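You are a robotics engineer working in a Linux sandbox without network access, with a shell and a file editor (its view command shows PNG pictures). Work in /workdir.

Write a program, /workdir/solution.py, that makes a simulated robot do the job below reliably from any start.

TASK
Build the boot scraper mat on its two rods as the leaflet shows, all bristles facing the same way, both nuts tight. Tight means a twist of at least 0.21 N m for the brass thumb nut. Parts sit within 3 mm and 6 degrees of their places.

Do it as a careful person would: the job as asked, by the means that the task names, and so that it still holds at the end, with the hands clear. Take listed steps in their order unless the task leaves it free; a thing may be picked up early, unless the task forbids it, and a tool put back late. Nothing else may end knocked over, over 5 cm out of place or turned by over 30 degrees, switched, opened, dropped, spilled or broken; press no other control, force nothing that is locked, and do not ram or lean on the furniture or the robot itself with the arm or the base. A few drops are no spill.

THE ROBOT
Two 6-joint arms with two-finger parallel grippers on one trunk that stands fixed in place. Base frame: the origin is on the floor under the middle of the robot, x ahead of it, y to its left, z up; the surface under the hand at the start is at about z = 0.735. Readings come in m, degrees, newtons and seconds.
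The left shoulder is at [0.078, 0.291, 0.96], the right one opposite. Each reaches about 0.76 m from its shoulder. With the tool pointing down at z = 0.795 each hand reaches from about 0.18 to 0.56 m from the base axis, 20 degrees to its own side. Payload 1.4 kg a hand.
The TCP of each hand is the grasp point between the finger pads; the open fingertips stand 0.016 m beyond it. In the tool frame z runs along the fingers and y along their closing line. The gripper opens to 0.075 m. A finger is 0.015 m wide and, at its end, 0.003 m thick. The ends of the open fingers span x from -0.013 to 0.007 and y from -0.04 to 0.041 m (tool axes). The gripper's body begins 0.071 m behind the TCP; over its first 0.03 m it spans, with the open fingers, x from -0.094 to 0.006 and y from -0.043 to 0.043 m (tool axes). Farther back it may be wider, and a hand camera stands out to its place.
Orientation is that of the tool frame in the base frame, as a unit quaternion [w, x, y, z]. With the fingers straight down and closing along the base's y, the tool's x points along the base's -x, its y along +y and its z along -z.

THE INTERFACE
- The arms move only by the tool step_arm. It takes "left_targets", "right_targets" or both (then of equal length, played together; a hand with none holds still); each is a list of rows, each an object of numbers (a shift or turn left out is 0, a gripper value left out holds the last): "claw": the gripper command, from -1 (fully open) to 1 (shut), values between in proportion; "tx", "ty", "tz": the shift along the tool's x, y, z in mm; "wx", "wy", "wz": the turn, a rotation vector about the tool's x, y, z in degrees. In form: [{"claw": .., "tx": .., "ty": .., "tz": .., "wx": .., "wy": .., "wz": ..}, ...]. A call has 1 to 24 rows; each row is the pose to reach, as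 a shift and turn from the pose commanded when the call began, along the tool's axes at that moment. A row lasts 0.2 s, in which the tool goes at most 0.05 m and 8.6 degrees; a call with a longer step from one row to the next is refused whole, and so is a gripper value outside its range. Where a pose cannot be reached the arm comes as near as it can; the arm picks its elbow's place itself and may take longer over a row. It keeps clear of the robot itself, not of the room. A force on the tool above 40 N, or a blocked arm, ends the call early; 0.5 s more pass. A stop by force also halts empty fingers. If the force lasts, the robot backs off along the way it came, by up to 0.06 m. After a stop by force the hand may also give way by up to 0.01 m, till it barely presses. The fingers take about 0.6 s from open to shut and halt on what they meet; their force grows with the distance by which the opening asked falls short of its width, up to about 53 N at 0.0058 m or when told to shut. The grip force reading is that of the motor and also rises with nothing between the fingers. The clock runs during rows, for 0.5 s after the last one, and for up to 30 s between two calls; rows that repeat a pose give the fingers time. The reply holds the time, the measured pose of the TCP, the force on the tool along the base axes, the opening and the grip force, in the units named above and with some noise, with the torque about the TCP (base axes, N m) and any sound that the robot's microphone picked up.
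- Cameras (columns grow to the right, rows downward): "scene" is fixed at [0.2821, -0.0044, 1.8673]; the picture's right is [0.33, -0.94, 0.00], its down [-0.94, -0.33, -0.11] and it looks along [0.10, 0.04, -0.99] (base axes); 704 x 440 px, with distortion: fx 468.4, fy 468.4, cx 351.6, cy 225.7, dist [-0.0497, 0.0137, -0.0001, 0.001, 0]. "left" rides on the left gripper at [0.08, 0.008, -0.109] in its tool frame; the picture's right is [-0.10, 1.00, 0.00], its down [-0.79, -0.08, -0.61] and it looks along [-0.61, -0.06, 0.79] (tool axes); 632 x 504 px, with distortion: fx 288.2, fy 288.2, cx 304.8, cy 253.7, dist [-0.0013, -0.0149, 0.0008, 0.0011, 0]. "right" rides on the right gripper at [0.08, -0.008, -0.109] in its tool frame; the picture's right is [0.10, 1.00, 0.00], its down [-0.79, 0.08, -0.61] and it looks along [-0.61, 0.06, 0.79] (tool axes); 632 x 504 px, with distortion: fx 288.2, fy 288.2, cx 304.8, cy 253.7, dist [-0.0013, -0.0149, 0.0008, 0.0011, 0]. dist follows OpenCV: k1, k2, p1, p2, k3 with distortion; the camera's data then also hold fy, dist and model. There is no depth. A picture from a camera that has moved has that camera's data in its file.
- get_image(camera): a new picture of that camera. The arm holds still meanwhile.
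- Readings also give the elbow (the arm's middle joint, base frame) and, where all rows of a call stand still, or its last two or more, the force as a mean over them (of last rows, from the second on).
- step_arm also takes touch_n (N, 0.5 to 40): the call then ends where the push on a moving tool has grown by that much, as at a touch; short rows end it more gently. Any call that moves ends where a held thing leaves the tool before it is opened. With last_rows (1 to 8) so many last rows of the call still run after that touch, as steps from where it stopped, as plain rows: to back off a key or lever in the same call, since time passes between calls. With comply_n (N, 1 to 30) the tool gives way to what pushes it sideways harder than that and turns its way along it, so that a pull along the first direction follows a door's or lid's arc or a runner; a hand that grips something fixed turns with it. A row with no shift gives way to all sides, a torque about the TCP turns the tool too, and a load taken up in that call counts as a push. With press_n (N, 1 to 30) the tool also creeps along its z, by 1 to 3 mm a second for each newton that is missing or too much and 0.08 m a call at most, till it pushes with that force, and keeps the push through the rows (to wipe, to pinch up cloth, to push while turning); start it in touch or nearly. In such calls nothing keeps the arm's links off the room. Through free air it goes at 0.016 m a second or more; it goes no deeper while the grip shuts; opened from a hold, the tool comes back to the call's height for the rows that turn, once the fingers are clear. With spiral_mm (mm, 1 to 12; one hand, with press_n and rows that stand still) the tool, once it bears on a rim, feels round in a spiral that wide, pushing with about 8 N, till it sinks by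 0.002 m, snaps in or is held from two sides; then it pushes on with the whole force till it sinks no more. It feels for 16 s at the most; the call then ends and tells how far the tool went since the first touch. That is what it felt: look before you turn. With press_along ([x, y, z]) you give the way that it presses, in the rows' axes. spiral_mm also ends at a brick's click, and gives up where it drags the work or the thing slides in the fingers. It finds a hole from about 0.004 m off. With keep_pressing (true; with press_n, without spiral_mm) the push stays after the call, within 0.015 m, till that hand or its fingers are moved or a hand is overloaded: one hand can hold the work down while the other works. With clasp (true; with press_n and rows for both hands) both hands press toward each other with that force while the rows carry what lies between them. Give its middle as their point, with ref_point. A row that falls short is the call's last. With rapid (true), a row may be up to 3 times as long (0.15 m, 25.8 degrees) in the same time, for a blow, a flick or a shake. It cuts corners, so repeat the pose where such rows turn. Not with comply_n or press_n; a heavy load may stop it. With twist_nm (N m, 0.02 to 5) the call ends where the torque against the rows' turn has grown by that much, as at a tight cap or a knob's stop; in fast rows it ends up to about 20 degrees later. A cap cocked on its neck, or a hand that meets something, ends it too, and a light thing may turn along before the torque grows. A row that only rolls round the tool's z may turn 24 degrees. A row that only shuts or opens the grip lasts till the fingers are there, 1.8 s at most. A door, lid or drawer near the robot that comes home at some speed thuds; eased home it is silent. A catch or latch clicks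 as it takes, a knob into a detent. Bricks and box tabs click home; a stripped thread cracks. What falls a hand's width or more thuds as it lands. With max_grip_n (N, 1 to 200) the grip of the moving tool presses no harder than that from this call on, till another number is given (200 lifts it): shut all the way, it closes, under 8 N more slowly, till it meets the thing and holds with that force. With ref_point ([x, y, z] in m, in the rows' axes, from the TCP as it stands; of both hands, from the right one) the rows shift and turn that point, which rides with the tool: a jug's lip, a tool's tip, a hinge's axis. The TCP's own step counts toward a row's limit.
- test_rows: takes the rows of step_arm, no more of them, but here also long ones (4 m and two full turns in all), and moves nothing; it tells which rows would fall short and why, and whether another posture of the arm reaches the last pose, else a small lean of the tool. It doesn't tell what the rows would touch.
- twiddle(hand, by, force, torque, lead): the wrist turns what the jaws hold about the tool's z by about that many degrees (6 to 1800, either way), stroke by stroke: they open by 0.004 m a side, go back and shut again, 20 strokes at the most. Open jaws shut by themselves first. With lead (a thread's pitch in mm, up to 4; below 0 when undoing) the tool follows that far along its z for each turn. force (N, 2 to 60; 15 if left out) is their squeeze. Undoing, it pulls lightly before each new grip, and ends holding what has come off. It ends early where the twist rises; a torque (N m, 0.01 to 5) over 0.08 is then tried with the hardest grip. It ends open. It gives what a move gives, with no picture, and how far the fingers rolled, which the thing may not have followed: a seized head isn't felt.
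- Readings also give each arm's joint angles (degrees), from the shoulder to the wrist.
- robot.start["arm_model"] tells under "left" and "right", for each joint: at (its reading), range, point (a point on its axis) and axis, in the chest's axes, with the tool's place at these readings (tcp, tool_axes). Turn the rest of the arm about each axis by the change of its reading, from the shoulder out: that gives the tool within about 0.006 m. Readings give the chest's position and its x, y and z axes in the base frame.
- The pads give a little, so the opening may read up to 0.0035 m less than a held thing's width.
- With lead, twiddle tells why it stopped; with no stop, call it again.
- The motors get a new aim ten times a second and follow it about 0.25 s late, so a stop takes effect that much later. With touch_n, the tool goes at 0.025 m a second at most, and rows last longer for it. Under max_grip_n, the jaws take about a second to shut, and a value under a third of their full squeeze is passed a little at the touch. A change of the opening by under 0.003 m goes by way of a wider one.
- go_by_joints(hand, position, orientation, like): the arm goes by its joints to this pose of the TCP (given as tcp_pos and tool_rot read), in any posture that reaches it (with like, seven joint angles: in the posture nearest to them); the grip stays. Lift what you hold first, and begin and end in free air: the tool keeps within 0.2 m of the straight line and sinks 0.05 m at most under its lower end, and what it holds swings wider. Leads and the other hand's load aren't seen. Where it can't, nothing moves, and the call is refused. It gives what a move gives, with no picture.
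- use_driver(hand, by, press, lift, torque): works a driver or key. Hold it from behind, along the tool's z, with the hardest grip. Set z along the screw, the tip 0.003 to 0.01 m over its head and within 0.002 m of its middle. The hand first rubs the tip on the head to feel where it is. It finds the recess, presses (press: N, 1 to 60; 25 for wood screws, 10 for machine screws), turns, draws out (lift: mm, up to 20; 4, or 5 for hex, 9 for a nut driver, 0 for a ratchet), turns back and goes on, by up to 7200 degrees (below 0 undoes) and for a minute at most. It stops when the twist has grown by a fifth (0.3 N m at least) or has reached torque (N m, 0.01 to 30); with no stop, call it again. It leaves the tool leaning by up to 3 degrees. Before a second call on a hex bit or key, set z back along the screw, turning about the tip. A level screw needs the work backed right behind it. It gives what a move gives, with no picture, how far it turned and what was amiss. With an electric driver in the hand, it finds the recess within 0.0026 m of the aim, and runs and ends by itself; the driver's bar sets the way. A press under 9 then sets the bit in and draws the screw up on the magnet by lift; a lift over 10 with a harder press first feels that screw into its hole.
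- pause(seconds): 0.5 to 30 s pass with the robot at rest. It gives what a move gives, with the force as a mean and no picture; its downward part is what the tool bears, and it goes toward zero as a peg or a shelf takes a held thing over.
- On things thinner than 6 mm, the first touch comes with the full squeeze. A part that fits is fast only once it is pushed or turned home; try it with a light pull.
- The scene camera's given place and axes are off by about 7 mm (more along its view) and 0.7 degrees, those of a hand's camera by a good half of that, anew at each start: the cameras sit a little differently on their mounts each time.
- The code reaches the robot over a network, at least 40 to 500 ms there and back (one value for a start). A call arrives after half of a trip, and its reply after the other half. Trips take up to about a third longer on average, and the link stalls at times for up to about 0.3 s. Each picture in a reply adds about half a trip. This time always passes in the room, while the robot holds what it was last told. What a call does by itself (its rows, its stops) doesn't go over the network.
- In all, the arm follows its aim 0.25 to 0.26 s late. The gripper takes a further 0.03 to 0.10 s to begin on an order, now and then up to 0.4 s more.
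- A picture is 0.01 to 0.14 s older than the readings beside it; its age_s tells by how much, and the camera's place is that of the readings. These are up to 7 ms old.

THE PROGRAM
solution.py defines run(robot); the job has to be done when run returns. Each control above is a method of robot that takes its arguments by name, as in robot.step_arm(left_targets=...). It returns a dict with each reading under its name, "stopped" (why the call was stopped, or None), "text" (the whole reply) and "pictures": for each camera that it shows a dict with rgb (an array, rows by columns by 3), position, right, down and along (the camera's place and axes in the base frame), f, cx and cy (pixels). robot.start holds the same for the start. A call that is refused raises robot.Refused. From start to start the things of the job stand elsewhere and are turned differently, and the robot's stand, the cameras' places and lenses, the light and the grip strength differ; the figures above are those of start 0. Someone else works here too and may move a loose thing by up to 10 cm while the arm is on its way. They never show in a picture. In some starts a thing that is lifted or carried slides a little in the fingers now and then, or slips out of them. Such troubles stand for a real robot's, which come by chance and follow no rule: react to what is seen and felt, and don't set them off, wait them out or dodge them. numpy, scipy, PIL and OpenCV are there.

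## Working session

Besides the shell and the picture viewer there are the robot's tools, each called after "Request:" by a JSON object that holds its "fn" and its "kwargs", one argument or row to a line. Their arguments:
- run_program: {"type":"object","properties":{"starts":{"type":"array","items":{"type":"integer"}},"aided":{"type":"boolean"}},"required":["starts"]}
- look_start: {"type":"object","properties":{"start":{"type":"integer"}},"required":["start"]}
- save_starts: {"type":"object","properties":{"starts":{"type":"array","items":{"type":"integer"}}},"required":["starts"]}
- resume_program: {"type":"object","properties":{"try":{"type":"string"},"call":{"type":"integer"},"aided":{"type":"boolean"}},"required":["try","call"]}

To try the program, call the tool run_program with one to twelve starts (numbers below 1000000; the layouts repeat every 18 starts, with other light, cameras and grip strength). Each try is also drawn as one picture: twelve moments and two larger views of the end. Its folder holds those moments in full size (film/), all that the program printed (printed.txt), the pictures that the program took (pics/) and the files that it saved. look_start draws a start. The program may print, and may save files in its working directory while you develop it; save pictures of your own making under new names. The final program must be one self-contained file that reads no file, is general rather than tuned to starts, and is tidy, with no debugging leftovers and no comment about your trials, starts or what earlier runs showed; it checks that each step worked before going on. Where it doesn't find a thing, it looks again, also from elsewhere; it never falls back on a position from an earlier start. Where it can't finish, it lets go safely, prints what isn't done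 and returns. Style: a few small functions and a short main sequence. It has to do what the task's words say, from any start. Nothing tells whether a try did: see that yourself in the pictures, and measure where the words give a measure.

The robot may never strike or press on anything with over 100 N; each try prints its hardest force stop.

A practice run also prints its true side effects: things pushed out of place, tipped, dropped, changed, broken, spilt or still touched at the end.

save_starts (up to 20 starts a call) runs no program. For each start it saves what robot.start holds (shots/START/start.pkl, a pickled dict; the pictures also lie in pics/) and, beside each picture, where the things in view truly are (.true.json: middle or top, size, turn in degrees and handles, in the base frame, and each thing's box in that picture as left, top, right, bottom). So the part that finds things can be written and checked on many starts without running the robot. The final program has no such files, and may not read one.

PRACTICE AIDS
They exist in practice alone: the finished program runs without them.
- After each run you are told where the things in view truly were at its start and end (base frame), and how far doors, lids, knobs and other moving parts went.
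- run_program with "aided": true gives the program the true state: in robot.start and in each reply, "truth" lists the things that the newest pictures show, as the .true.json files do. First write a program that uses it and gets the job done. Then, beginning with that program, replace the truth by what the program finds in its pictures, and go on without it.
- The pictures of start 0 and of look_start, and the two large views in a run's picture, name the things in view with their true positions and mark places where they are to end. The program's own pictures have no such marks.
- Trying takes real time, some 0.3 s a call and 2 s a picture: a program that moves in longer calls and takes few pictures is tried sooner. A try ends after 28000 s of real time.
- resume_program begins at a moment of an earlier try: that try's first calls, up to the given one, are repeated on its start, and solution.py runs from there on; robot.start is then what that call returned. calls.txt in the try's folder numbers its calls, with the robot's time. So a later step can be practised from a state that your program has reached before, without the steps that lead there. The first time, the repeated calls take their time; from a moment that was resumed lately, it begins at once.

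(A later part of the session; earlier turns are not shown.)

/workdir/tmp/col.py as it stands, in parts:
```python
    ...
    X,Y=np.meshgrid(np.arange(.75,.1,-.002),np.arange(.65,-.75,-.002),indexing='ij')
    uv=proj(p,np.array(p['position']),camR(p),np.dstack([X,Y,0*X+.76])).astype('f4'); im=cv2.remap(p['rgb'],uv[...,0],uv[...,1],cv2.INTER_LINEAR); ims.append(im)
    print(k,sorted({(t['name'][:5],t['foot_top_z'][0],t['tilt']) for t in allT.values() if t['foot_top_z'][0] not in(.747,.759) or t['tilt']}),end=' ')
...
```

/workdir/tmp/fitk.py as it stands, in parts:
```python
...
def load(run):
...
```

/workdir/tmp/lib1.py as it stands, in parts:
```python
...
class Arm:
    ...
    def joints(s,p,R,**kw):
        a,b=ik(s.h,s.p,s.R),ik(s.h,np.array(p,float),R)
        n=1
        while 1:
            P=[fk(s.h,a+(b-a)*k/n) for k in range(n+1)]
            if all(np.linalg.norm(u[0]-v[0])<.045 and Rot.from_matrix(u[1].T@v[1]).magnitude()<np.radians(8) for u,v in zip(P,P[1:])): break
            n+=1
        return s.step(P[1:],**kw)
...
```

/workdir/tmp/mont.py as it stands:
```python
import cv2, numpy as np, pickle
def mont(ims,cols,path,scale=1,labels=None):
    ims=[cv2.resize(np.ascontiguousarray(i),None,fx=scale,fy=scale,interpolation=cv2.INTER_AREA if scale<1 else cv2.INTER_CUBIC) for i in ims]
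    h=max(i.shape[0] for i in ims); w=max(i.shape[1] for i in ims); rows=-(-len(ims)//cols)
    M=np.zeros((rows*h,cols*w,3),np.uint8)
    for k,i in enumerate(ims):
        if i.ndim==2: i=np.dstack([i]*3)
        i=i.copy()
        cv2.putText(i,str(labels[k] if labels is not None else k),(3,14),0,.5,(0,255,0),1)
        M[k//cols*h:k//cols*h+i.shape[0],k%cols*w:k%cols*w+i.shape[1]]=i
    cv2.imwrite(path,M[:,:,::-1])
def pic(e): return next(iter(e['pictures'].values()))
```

View /workdir/tmp/a.png

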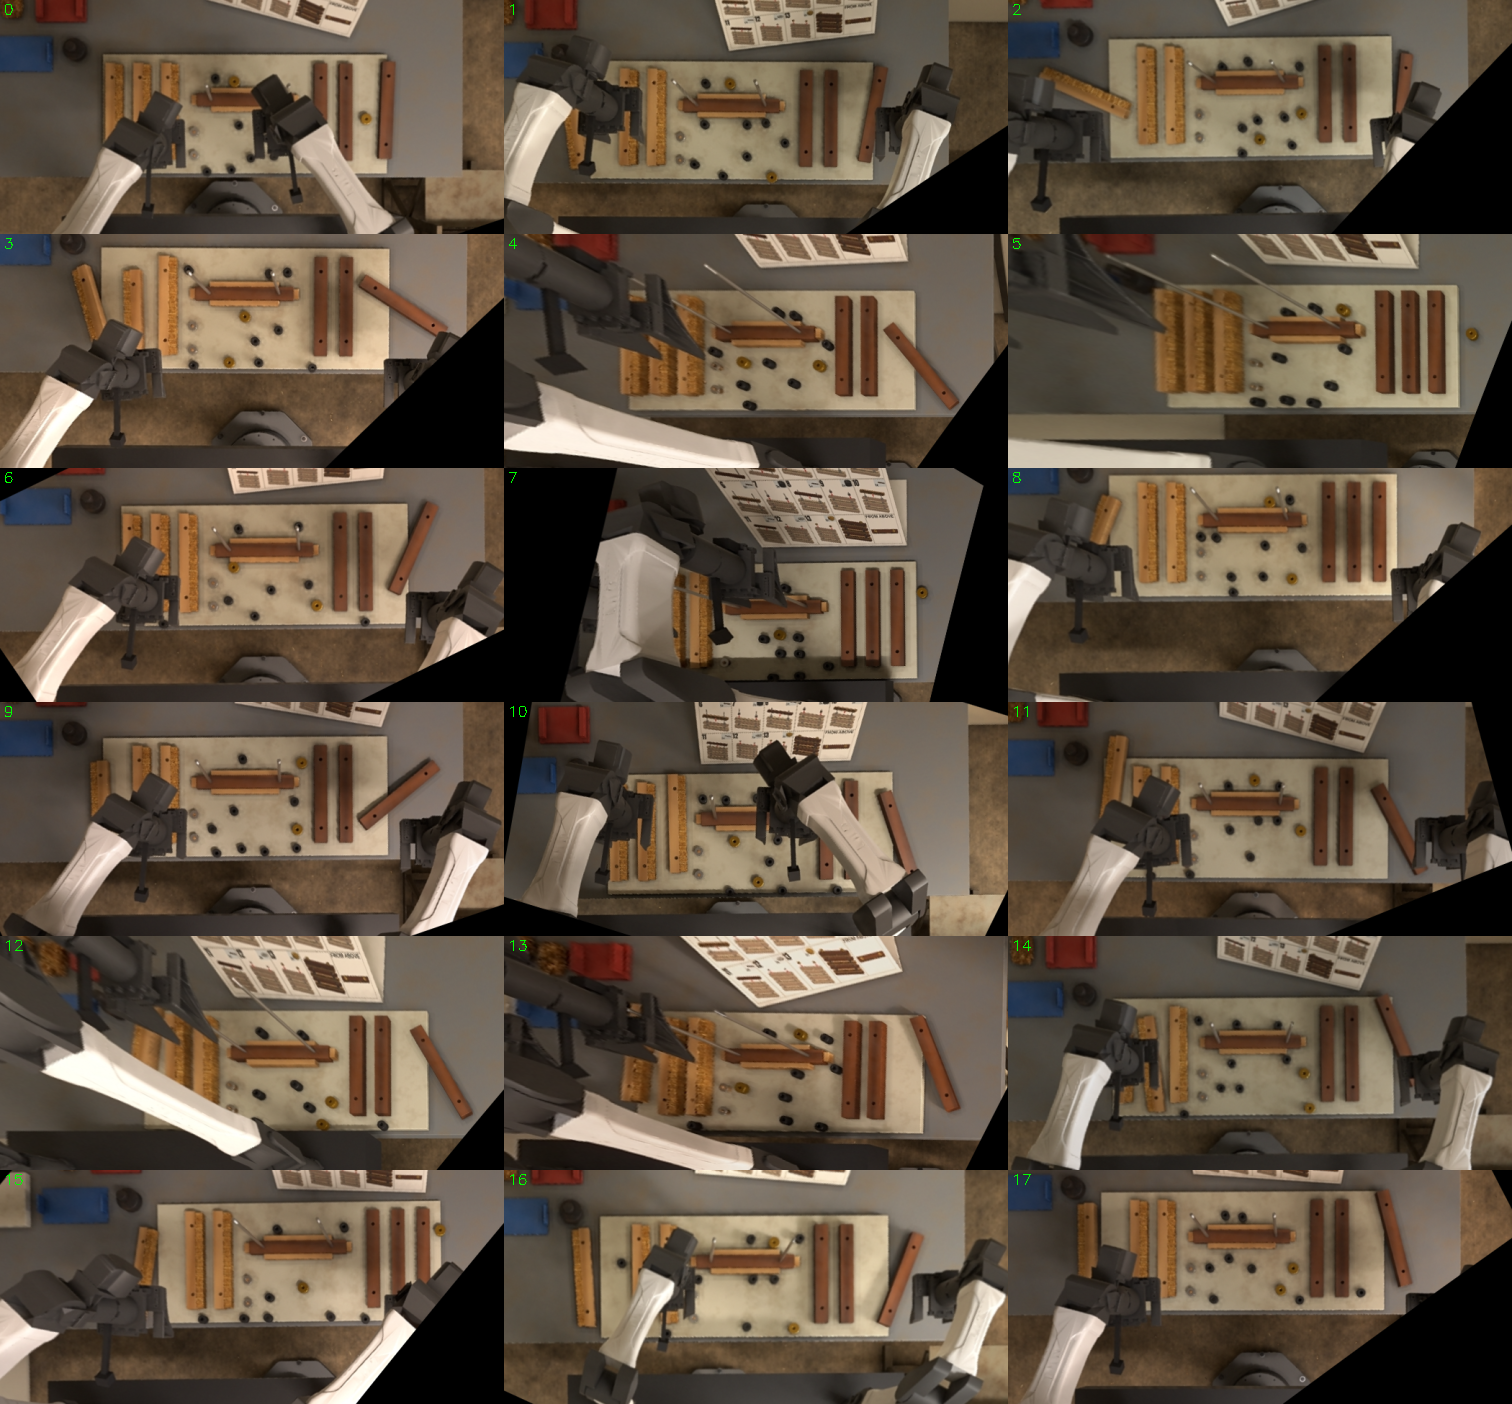

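```bash
mkdir -p /workdir/src; cd /workdir; cat > src/a_base.py <<'EOF'
"""Builds the boot scraper mat on its two rods.

Places are 4x4 poses in the fixture's frame: the origin lies on the board under the middle of the
base slat, x points away from the robot, y to its left, z up. Lengths are metres, angles degrees.
"""
from collections import namedtuple
from itertools import product

import cv2
import numpy as np
from numpy.linalg import inv, norm
from scipy.optimize import least_squares, linprog
from scipy.spatial.transform import Rotation

RNG = np.random.default_rng(0)


class Failed(Exception):
    """A step did not work."""


# ---------------------------------------------------------------- poses

def shift(x=0.0, y=0.0, z=0.0):
    pose = np.eye(4)
    pose[:3, 3] = x, y, z
    return pose


def turn(axis, degrees):
    """Turns about axis 0, 1 or 2: one pose for each angle given."""
    angle = np.radians(degrees)
    pose = np.tile(np.eye(4), np.shape(angle) + (1, 1))
    i, j = (axis + 1) % 3, (axis + 2) % 3
    pose[..., i, i] = pose[..., j, j] = np.cos(angle)
    pose[..., j, i], pose[..., i, j] = np.sin(angle), -np.sin(angle)
    return pose


def to_pose(step):
    """Poses from steps: a shift, then a rotation vector."""
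    step = np.asarray(step, float)
    pose = np.tile(np.eye(4), step.shape[:-1] + (1, 1))
    pose[..., :3, :3] = Rotation.from_rotvec(step[..., 3:], degrees=True).as_matrix()
    pose[..., :3, 3] = step[..., :3]
    return pose


def to_step(pose):
    return np.concatenate([pose[..., :3, 3], Rotation.from_matrix(pose[..., :3, :3]).as_rotvec(degrees=True)], -1)


def place(pose, points):
    return points @ np.swapaxes(pose[..., :3, :3], -1, -2) + pose[..., None, :3, 3]


def unit(vectors):
    return vectors / (norm(vectors, axis=-1, keepdims=True) + 1e-12)


def heading(pose):
    return np.degrees(np.arctan2(pose[1, 0], pose[0, 0]))


def pointing(yaw, lean):
    """The tool pointing down, leant forward by lean and turned by yaw; its fingers close level."""
    return turn(2, yaw) @ turn(1, 180.0 - np.asarray(lean))


# ---------------------------------------------------------------- shapes

Box = namedtuple('Box', 'middle half colour')
Round = namedtuple('Round', 'middle radius half colour')

TABLE_Z, BOARD_LEVEL = -0.012, 0.747
ROD_Y, ROD_RADIUS, ROD_TOP = 0.095, 0.004, 0.218
BASE_TOP = 0.018
BOARD = Box((-0.04, 0, TABLE_Z / 2), (0.165, 0.4, -TABLE_Z / 2), 'board')
BASE = Box((0, 0, 0.009), (0.018, 0.135, 0.009), 'dark')
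RAILS = [Box((side * 0.0255, 0, 0.007), (0.006, 0.0945, 0.007), 'light') for side in (1, -1)]
STOPS = [Box((0, side * 0.1425, 0.007), (0.0125, 0.006, 0.007), 'light') for side in (1, -1)]
RODS = [Round((0, side * ROD_Y, (ROD_TOP + BASE_TOP) / 2), ROD_RADIUS, (ROD_TOP - BASE_TOP) / 2, 'steel')
        for side in (1, -1)]
PEGS = [(-0.155, 0.142), (-0.09, 0.142)]

Outline = namedtuple('Outline', 'points outward weight colour')


def box_outline(box, eye):
    """The edges of a box that show from eye; its rims weigh more than its creases."""
    half, eye = np.array(box.half), eye - box.middle
    for axis, *signs in product(range(3), (1, -1), (1, -1)):
        across = [(axis + 1) % 3, (axis + 2) % 3]
        facing = signs * eye[across] > half[across]
        if facing.any():
            count = int(np.clip(half[axis] / 0.005, 2, 30))
            points = np.zeros((count, 3))
            points[:, across] = signs * half[across]
            points[:, axis] = np.linspace(-1, 1, count) * (half[axis] - 0.003)
            outward = unit(np.cross(np.eye(3)[axis], points - eye))
            outward *= np.sign((outward * (points - points * np.eye(3)[axis])).sum(1))[:, None]
            foot = axis != 2 and points[0, 2] < 0
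            yield points + box.middle, outward, 0.4 if foot or facing.all() else 1.0, '' if facing.all() else box.colour


def round_outline(body, eye):
    """The rims and flanks of an upright cylinder that show from eye; with no height it is a hole's mouth."""
    eye = eye - body.middle
    angles = np.linspace(0, 2 * np.pi, 32 if body.radius > 0.008 else 16, endpoint=False)
    radial = np.c_[np.cos(angles), np.sin(angles), 0 * angles]
    near = radial @ eye > body.radius
    for end in (1, -1) if body.half else (1,):
        points = radial * body.radius + [0, 0, end * body.half]
        outward = unit(np.cross(np.cross([0, 0, 1], radial), points - eye))
        open_end = end * eye[2] > body.half
        outward *= np.sign(outward @ [0, 0, end] * ~np.bool_(open_end) + (outward * radial).sum(1) * open_end)[:, None]
        rim = (near != open_end) if body.half else np.full(len(near), open_end)
        yield points[rim] + body.middle, outward[rim], 1.0, body.colour
    if body.half > 0.002 and norm(eye[:2]) > body.radius:
        heights = np.linspace(-1, 1, int(np.clip(body.half / 0.0012, 3, 50))) * (body.half - 0.0015)
        for side in (1, -1):
            angle = np.arctan2(eye[1], eye[0]) + side * np.arccos(body.radius / norm(eye[:2]))
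            outward = np.tile([np.cos(angle), np.sin(angle), 0], (len(heights), 1))
            yield outward * body.radius + np.outer(heights, [0, 0, 1]) + body.middle, outward, 1.0, body.colour


def outline(shape, eye):
    """Points along the edges of a shape (a list of boxes and rounds), seen from eye in its own frame."""
    edges = [edge for body in shape for edge in (box_outline if isinstance(body, Box) else round_outline)(body, eye)]
    counts = [len(edge[0]) for edge in edges]
    points, outward, weight, colour = zip(*edges)
    return Outline(np.vstack(points), np.vstack(outward), np.repeat(weight, counts), np.repeat(colour, counts))


def block(body, pose=np.eye(4)):
    """The pose and half sizes of a box or of the box around a round."""
    half = body.half if isinstance(body, Box) else (body.radius, body.radius, body.half)
    return pose @ shift(*body.middle), np.array(half)


# ---------------------------------------------------------------- the arm's build

READ_ZERO = np.array([0, 0, 90, 0, 90, 0])
READ_RANGE = np.array([[-148, -88, 2, -88, 2, -118], [173, 118, 175, 88, 178, 118]])
UPPER_ARM, FOREARM, WRIST = 0.264, (0.245, 0.06), 0.074
FLANGE = turn(1, 90) @ shift(0.044, 0, 0.1664)
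FINGERTIP, FULL_OPENING = 0.016, 0.075
LINKS = ((2, shift()), (1, shift(0.02)), (1, shift(z=UPPER_ARM)), (1, shift(FOREARM[0], 0, FOREARM[1])),
         (2, shift(WRIST)), (0, shift()))


def link_frames(joints):
    """The frames of the six links and of the tool, from the foot of the arm."""
    frames, pose = [], np.eye(4)
    for k, (axis, offset) in enumerate(LINKS):
        pose = pose @ offset @ turn(axis, joints[..., k])
        frames.append(pose)
    return frames + [pose @ FLANGE]


def solve_joints(tool):
    """The joint angles, elbow up, for tool poses from the foot of the arm; NaN where out of reach."""
    hand = tool @ inv(FLANGE)
    swing = np.degrees(np.arctan2(hand[..., 1, 3], hand[..., 0, 3]))
    hand = turn(2, -swing) @ hand
    pitch = np.arctan2(-hand[..., 2, 0], hand[..., 0, 0])
    out, up = hand[..., 0, 3] - 0.02 - WRIST * np.cos(pitch), hand[..., 2, 3] + WRIST * np.sin(pitch)
    forearm = np.hypot(*FOREARM)
    bend = (out ** 2 + up ** 2 - UPPER_ARM ** 2 - forearm ** 2) / (2 * UPPER_ARM * forearm)
    bend = np.arccos(np.where(abs(bend) < 0.99, bend, np.nan))
    shoulder = np.degrees(np.arctan2(out, up) - np.arctan2(forearm * np.sin(bend), UPPER_ARM + forearm * np.cos(bend)))
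    elbow = np.degrees(bend + np.arctan2(FOREARM[1], FOREARM[0])) - 90
    wrist = (np.degrees(pitch) - shoulder - elbow + 180) % 360 - 180
    yaw = np.degrees(np.arcsin(np.clip(hand[..., 1, 0], -1, 1)))
    rolled = turn(2, -yaw) @ turn(1, -np.degrees(pitch)) @ hand
    roll = np.degrees(np.arctan2(rolled[..., 2, 1], rolled[..., 1, 1]))
    return np.stack([swing, shoulder, elbow, wrist, yaw, roll], -1)


def gravity_torques(joints):
    """Roughly what the arm's own weight puts on each joint, in N m."""
    frames = link_frames(joints)
    masses = ((1, (0, 0, 0.13), 1.5), (2, (0.12, 0, 0.05), 1.0), (3, (0.05, 0, 0.02), 0.5), (5, (0.05, 0, 0), 1.0))
    torques = np.zeros(np.shape(joints))
    for (k, (axis, _)), (link, centre, mass) in product(enumerate(LINKS), masses):
        if link >= k:
            lever = (frames[link] @ np.r_[centre, 1])[..., :3] - frames[k][..., :3, 3]
            torques[..., k] += (np.cross(lever, [0, 0, -9.8 * mass]) * frames[k][..., :3, axis]).sum(-1)
    return torques


def beads(start, end, radius, count=None):
    """Balls (x, y, z, radius) in a row."""
    count = count or int(norm(np.subtract(end, start)) / (1.2 * radius)) + 2
    return np.c_[np.linspace(start, end, count), np.full(count, radius)]


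def hand_balls(opening):
    """Balls that fill the gripper and its camera, in the tool's frame."""
    balls = [beads((-0.044, 0, -0.105), (-0.044, 0, -0.19), 0.031), beads((-0.01, 0, -0.118), (0.07, 0, -0.118), 0.007),
             beads((0.087, 0, -0.118), (0.087, 0, -0.118), 0.018, 1), beads((-0.082, -0.01, -0.095), (-0.082, 0.01, -0.095), 0.016)]
    balls += [beads((-0.084, y, -0.073), (-0.005, y, -0.073), 0.014) for y in (-0.031, -0.01, 0.01, 0.031)]
    rows = ((0.0145, -0.005, 0.0015), (0.011, -0.009, 0.002), (0.006, -0.014, 0.0025), (0, -0.02, 0.003),
            (-0.008, -0.028, 0.0038), (-0.018, -0.038, 0.005), (-0.031, -0.053, 0.008), (-0.048, -0.096, 0.0125))
    for side, (z, back, radius) in product((1, -1), rows):
        y = side * (opening / 2 + radius)
        balls.append(beads((back + radius, y, z), (0.007 - radius, y, z), radius, 5 if z > -0.005 else 6))
    return np.vstack(balls)


LINK_BALLS = {1: beads((0, 0, 0), (0, 0, UPPER_ARM), 0.042),
              2: np.vstack([beads((0, 0, 0), (0.04, 0, 0.05), 0.048), beads((0.08, 0, 0.06), (0.245, 0, 0.06), 0.038)]),
              3: np.vstack([beads((0, 0, 0), (0.03, 0, 0.02), 0.04), beads((WRIST, 0, 0.05), (WRIST, 0, 0.07), 0.034)])}
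EOF
cat > src/b_view.py <<'EOF'


# ---------------------------------------------------------------- pictures

def ramp(value, low, high):
    """0 at low, 1 at high."""
    return np.clip((value - low) / (high - low), 0, 1)


def colour_maps(rgb, white):
    """How much each pixel looks like each material, judged against the board's colour."""
    tone = np.log((rgb + 3) / (white + 3)).astype(np.float32)
    light, red, yellow = tone[..., 1], tone[..., 0] - tone[..., 1], tone[..., 1] - tone[..., 2]
    plain = ramp(red, 0.17, 0.09)
    wood = ramp(red, 0.1, 0.18) * ramp(red, 0.5, 0.38) * ramp(light, -1.3, -0.9)
    return {'board': plain * ramp(light, -0.75, -0.3) * ramp(yellow, -0.12, -0.03) * ramp(yellow, 0.25, 0.13),
            'dark': ramp(red, 0.3, 0.45) * ramp(yellow - red, 0.1, -0.05) * ramp(red, 1.15, 0.95),
            'light': wood * ramp(yellow, 0.18, 0.28) * ramp(yellow, 0.7, 0.5),
            'coir': ramp(red, 0.1, 0.18) * ramp(yellow - red, 0.15, 0.3) * ramp(yellow - red, 0.95, 0.7),
            'brass': ramp(yellow - red, 0.45, 0.75),
            'black': ramp(red, 0.28, 0.16) * ramp(yellow, 0.35, 0.2) * ramp(light, -0.8, -1.15)}


def given_pose(picture):
    pose = shift(*picture['position'])
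    pose[:3, :3] = Rotation.from_matrix(np.c_[picture['right'], picture['down'], picture['along']]).as_matrix()
    return pose


class View:
    """A picture, the pose of its camera, and what stands in its way: balls and blocks."""

    def __init__(self, picture, pose, white, balls=np.zeros((0, 4)), blocks=()):
        self.picture, self.pose, self.balls, self.blocks = picture, pose, balls, list(blocks)
        self.rgb = cv2.GaussianBlur(picture['rgb'].astype(np.float32), (0, 0), 0.6)
        self.maps = colour_maps(cv2.GaussianBlur(self.rgb, (0, 0), 0.7), white)

    @property
    def eye(self):
        return self.pose[:3, 3]

    def project(self, points):
        local = (points - self.eye) @ self.pose[:3, :3]
        depth = np.maximum(local[..., 2], 1e-3)
        x, y = local[..., 0] / depth, local[..., 1] / depth
        lens = self.picture
        k1, k2, p1, p2, k3 = lens['dist']
        r2 = np.minimum(x * x + y * y, 2.8)
        bulge = 1 + r2 * (k1 + r2 * (k2 + r2 * k3))
        return np.stack([lens['f'] * (x * bulge + 2 * p1 * x * y + p2 * (r2 + 2 * x * x)) + lens['cx'],
                         lens['fy'] * (y * bulge + 2 * p2 * x * y + p1 * (r2 + 2 * y * y)) + lens['cy']], -1)

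    def sample(self, image, pixels, smooth=cv2.INTER_LINEAR):
        return cv2.remap(image, pixels.astype(np.float32), None, smooth, borderMode=cv2.BORDER_REPLICATE)

    def framed(self, points, border=4):
        pixels = self.project(points)
        inside = (pixels > border) & (pixels < np.array(self.rgb.shape[1::-1]) - border)
        return inside.all(-1) & ((points - self.eye) @ self.pose[:3, 2] > 0.02)

    def sees(self, points, blocks=()):
        return self.framed(points) & ~hidden(self.eye, points, self.balls, self.blocks + list(blocks))

    def edges(self, shape, pose):
        """The part of a shape's outline that shows, and the size of a pixel at each of its points."""
        edge = outline(shape, (inv(pose) @ self.pose)[:3, 3])
        own = [block(body, pose) for body in shape if isinstance(body, Box)]
        points = place(pose, edge.points)
        shown = self.sees(points, own)
        return Outline(*(field[shown] for field in edge)), norm(points[shown] - self.eye, axis=1) / self.picture['f']

    def contrast(self, edge, pixel, poses, width):
        """For each pose, how well the outline parts the shape's colours from their surroundings."""
        reach = edge.outward * (pixel * width)[:, None]
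        inner, outer = (self.project(place(poses, edge.points + side * reach)) for side in (-1, 1))
        score = np.zeros(inner.shape[:-1], np.float32)
        for colour in set(edge.colour) - {''}:
            own = edge.colour == colour
            image = cv2.GaussianBlur(self.maps.get(colour, self.rgb), (0, 0), width / 2)
            step = self.sample(image, inner[:, own]) - self.sample(image, outer[:, own])
            score[:, own] = step if colour in self.maps else np.tanh(norm(step, axis=-1) / 40)
        return score @ edge.weight

    def trace(self, points, outward, span):
        """The sharpest change of colour near each outline point: its pixel, its normal, whether it is clear."""
        pixels = self.project(points)
        normal = unit(self.project(points + 1e-4 * outward) - pixels)
        offsets = np.arange(-span - 1, span + 1.1, 0.5)
        line = pixels[:, None] + normal[:, None] * offsets[:, None]
        along = (normal[:, ::-1] * [1, -1])[:, None]
        profile = sum(self.sample(self.rgb, line + k * along, cv2.INTER_CUBIC) for k in (-1, 0, 1)) / 3
        slope = norm(profile[:, 2:] - profile[:, :-2], axis=2)
        peaks = slope[:, 1:-1] * (slope[:, 1:-1] >= np.maximum(slope[:, :-2], slope[:, 2:]))
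        best = (peaks * np.exp(-(offsets[2:-2] / span) ** 2)).argmax(1)
        before, top, after = (slope[np.arange(len(best)), best + k] for k in range(3))
        offset = offsets[best + 2] + np.clip(0.25 * (before - after) / np.minimum(before - 2 * top + after, -1e-6), -0.5, 0.5)
        return pixels + normal * offset[:, None], normal, peaks[np.arange(len(best)), best] > 5


def hidden(eye, points, balls, blocks):
    """Whether a ball or a block lies between the eye and each point."""
    rays, lengths = unit(points - eye), norm(points - eye, axis=1)
    centres = balls[:, :3] - eye
    ahead = rays @ centres.T
    depth = (balls[:, 3] * 1.1 + 0.001) ** 2 - (centres ** 2).sum(1) + ahead ** 2
    ball = (depth > 0) & (ahead > 0) & (ahead - np.sqrt(abs(depth)) < lengths[:, None])
    covered = (ball & (norm(centres, axis=1) > balls[:, 3] + 0.02)).any(1)
    for pose, half in blocks:
        start, local = (eye - pose[:3, 3]) @ pose[:3, :3], rays @ pose[:3, :3] + 1e-9
        near, far = np.sort([(side * (half - 0.0004) - start) / local for side in (1, -1)], 0)
        covered |= (near.max(1) < np.minimum(far.min(1), lengths - 0.001)) & (far.min(1) > 0)
    return covered


def search(views, shape, pose, spread, pivot=np.eye(4), widths=(8, 5, 3, 2), tries=400):
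    """Finds a shape's pose within about spread (a step, in pivot's frame) by trying ever nearer ones."""
    spread = np.array(spread, float)
    best, scatter = np.zeros(6), np.eye(6)
    for width in widths:
        seen = [view.edges(shape, pose @ pivot @ to_pose(best * spread) @ inv(pivot)) for view in views]
        for _ in range(3):
            steps = np.vstack([best, RNG.multivariate_normal(best, scatter, tries)])
            poses = pose @ pivot @ to_pose(steps * spread) @ inv(pivot)
            scores = sum(view.contrast(*edge, poses, width) for view, edge in zip(views, seen)) - 0.5 * (steps ** 2).sum(1)
            good = steps[np.argsort(-scores)[:tries // 16]]
            best, scatter = good[0], (good - good[0]).T @ (good - good[0]) / len(good) + 0.15 * scatter
    return pose @ pivot @ to_pose(best * spread) @ inv(pivot)


Fit = namedtuple('Fit', 'pose support slopes misses')


def refine(views, shape, pose, spread, pivot=np.eye(4), spans=(2.5, 2, 1.5), prior=None):
    """Lays a shape's outline on the edges in the pictures, kept within about spread of the prior pose.

    Gives the pose, the share of the outline that met an edge, and the misses left with their slopes."""
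    prior = pose if prior is None else prior
    nudges = pivot @ to_pose(np.vstack([np.zeros(6), np.diag([1e-5] * 3 + [1e-3] * 3)])) @ inv(pivot)
    stiffness = 1 / np.maximum(spread, 1e-6)
    for span in spans:
        found = []
        for view in views:
            edge, _ = view.edges(shape, pose)
            if len(edge.points):
                found.append((view, edge, *view.trace(place(pose, edge.points), edge.outward @ pose[:3, :3].T, span)))
        if not found:
            return Fit(pose, 0.0, np.zeros((1, 6)), np.zeros(1))
        weight = np.concatenate([edge.weight * clear for _, edge, _, _, clear in found])
        for _ in range(4):
            miss = np.hstack([((view.project(place(pose @ nudges, edge.points)) - pixels) * normal).sum(-1)
                              for view, edge, pixels, normal, _ in found])
            trust = weight / np.sqrt(1 + (miss[0] / (0.25 * span)) ** 2) / 0.7
            slopes, misses = ((miss[1:] - miss[0]) * trust).T / ([1e-5] * 3 + [1e-3] * 3), miss[0] * trust
            drift = to_step(inv(prior @ pivot) @ pose @ pivot)
            step = np.linalg.lstsq(np.vstack([slopes, np.diag(stiffness)]), -np.r_[misses, drift * stiffness], rcond=None)[0]
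            pose = pose @ pivot @ to_pose(step) @ inv(pivot)
    whole = sum(edge.weight.sum() for _, edge, *_ in found)
    return Fit(pose, weight @ (abs(miss[0]) < 0.8) / whole, slopes, misses + slopes @ step)
EOF
cat > tmp/dev.py <<'EOF'
import sys,pickle,time,glob; sys.path.insert(0,'/workdir/tmp')
from mont import mont,pic
for _f in sorted(glob.glob('/workdir/src/*.py')): exec(compile(open(_f).read(),_f,'exec'))
np.set_printoptions(suppress=True,linewidth=180,precision=4)
def draw(view,items,scale=1,crop=None,flip=False):
    im=cv2.resize(view.picture['rgb'],None,fx=scale,fy=scale,interpolation=cv2.INTER_CUBIC)
    for shape,pose in items:
        e,_=view.edges(shape,pose)
        for u,v in (view.project(place(pose,e.points))+.5)*scale-.5: cv2.circle(im,(int(round(u*16)),int(round(v*16))),10 if scale<3 else 16,(0,255,0),-1,cv2.LINE_AA,4)
    if crop is not None:
        u,v=(view.project(np.array(crop[0]))*scale).astype(int); r=int(crop[1]*scale); u=int(np.clip(u,0,im.shape[1])); v=int(np.clip(v,0,im.shape[0])); im=np.pad(im,((r,r),(r,r),(0,0)))[v:v+2*r,u:u+2*r]
    return im[::-1,::-1] if flip else im
EOF
cat > tmp/g1.py <<'EOF'
from dev import *
L=pickle.load(open('runs/004_start0/log.pkl','rb')); O=pickle.load(open('runs/004_start0/poses.pkl','rb'))
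FIX=[BOARD,BASE]+RAILS+STOPS+RODS
ims=[]
for i in (5,17,37,21):
    C,R=O[i][:2]; T=shift(*C); T[:3,:3]=R; T=shift(-.4765,.035,-.747)@T
    v=View(pic(L[i]),T,np.array([170,150,120.]))
    ims.append(draw(v,[(FIX,np.eye(4))]))
    if i in(5,21):
        m=v.maps; ims.append((np.dstack([m['dark']+m['light']+m['brass'],m['board']*.5+m['light']*.7+m['brass']+m['coir'],m['black']+m['board']*.5]).clip(0,1)*255).astype('u1'))
mont(ims,2,'tmp/a.png')
EOF
PYTHONPATH=tmp python3 tmp/g1.py
```

```text
Traceback (most recent call last):
  File "/workdir/tmp/g1.py", line 1, in <module>
    from dev import *
  File "/workdir/tmp/dev.py", line 2, in <module>
    from mont import mont,pic
  File "/workdir/tmp/mont.py", line 1, in <module>
    import cv2, numpy as np, pickle
ModuleNotFoundError: No module named 'cv2'
```

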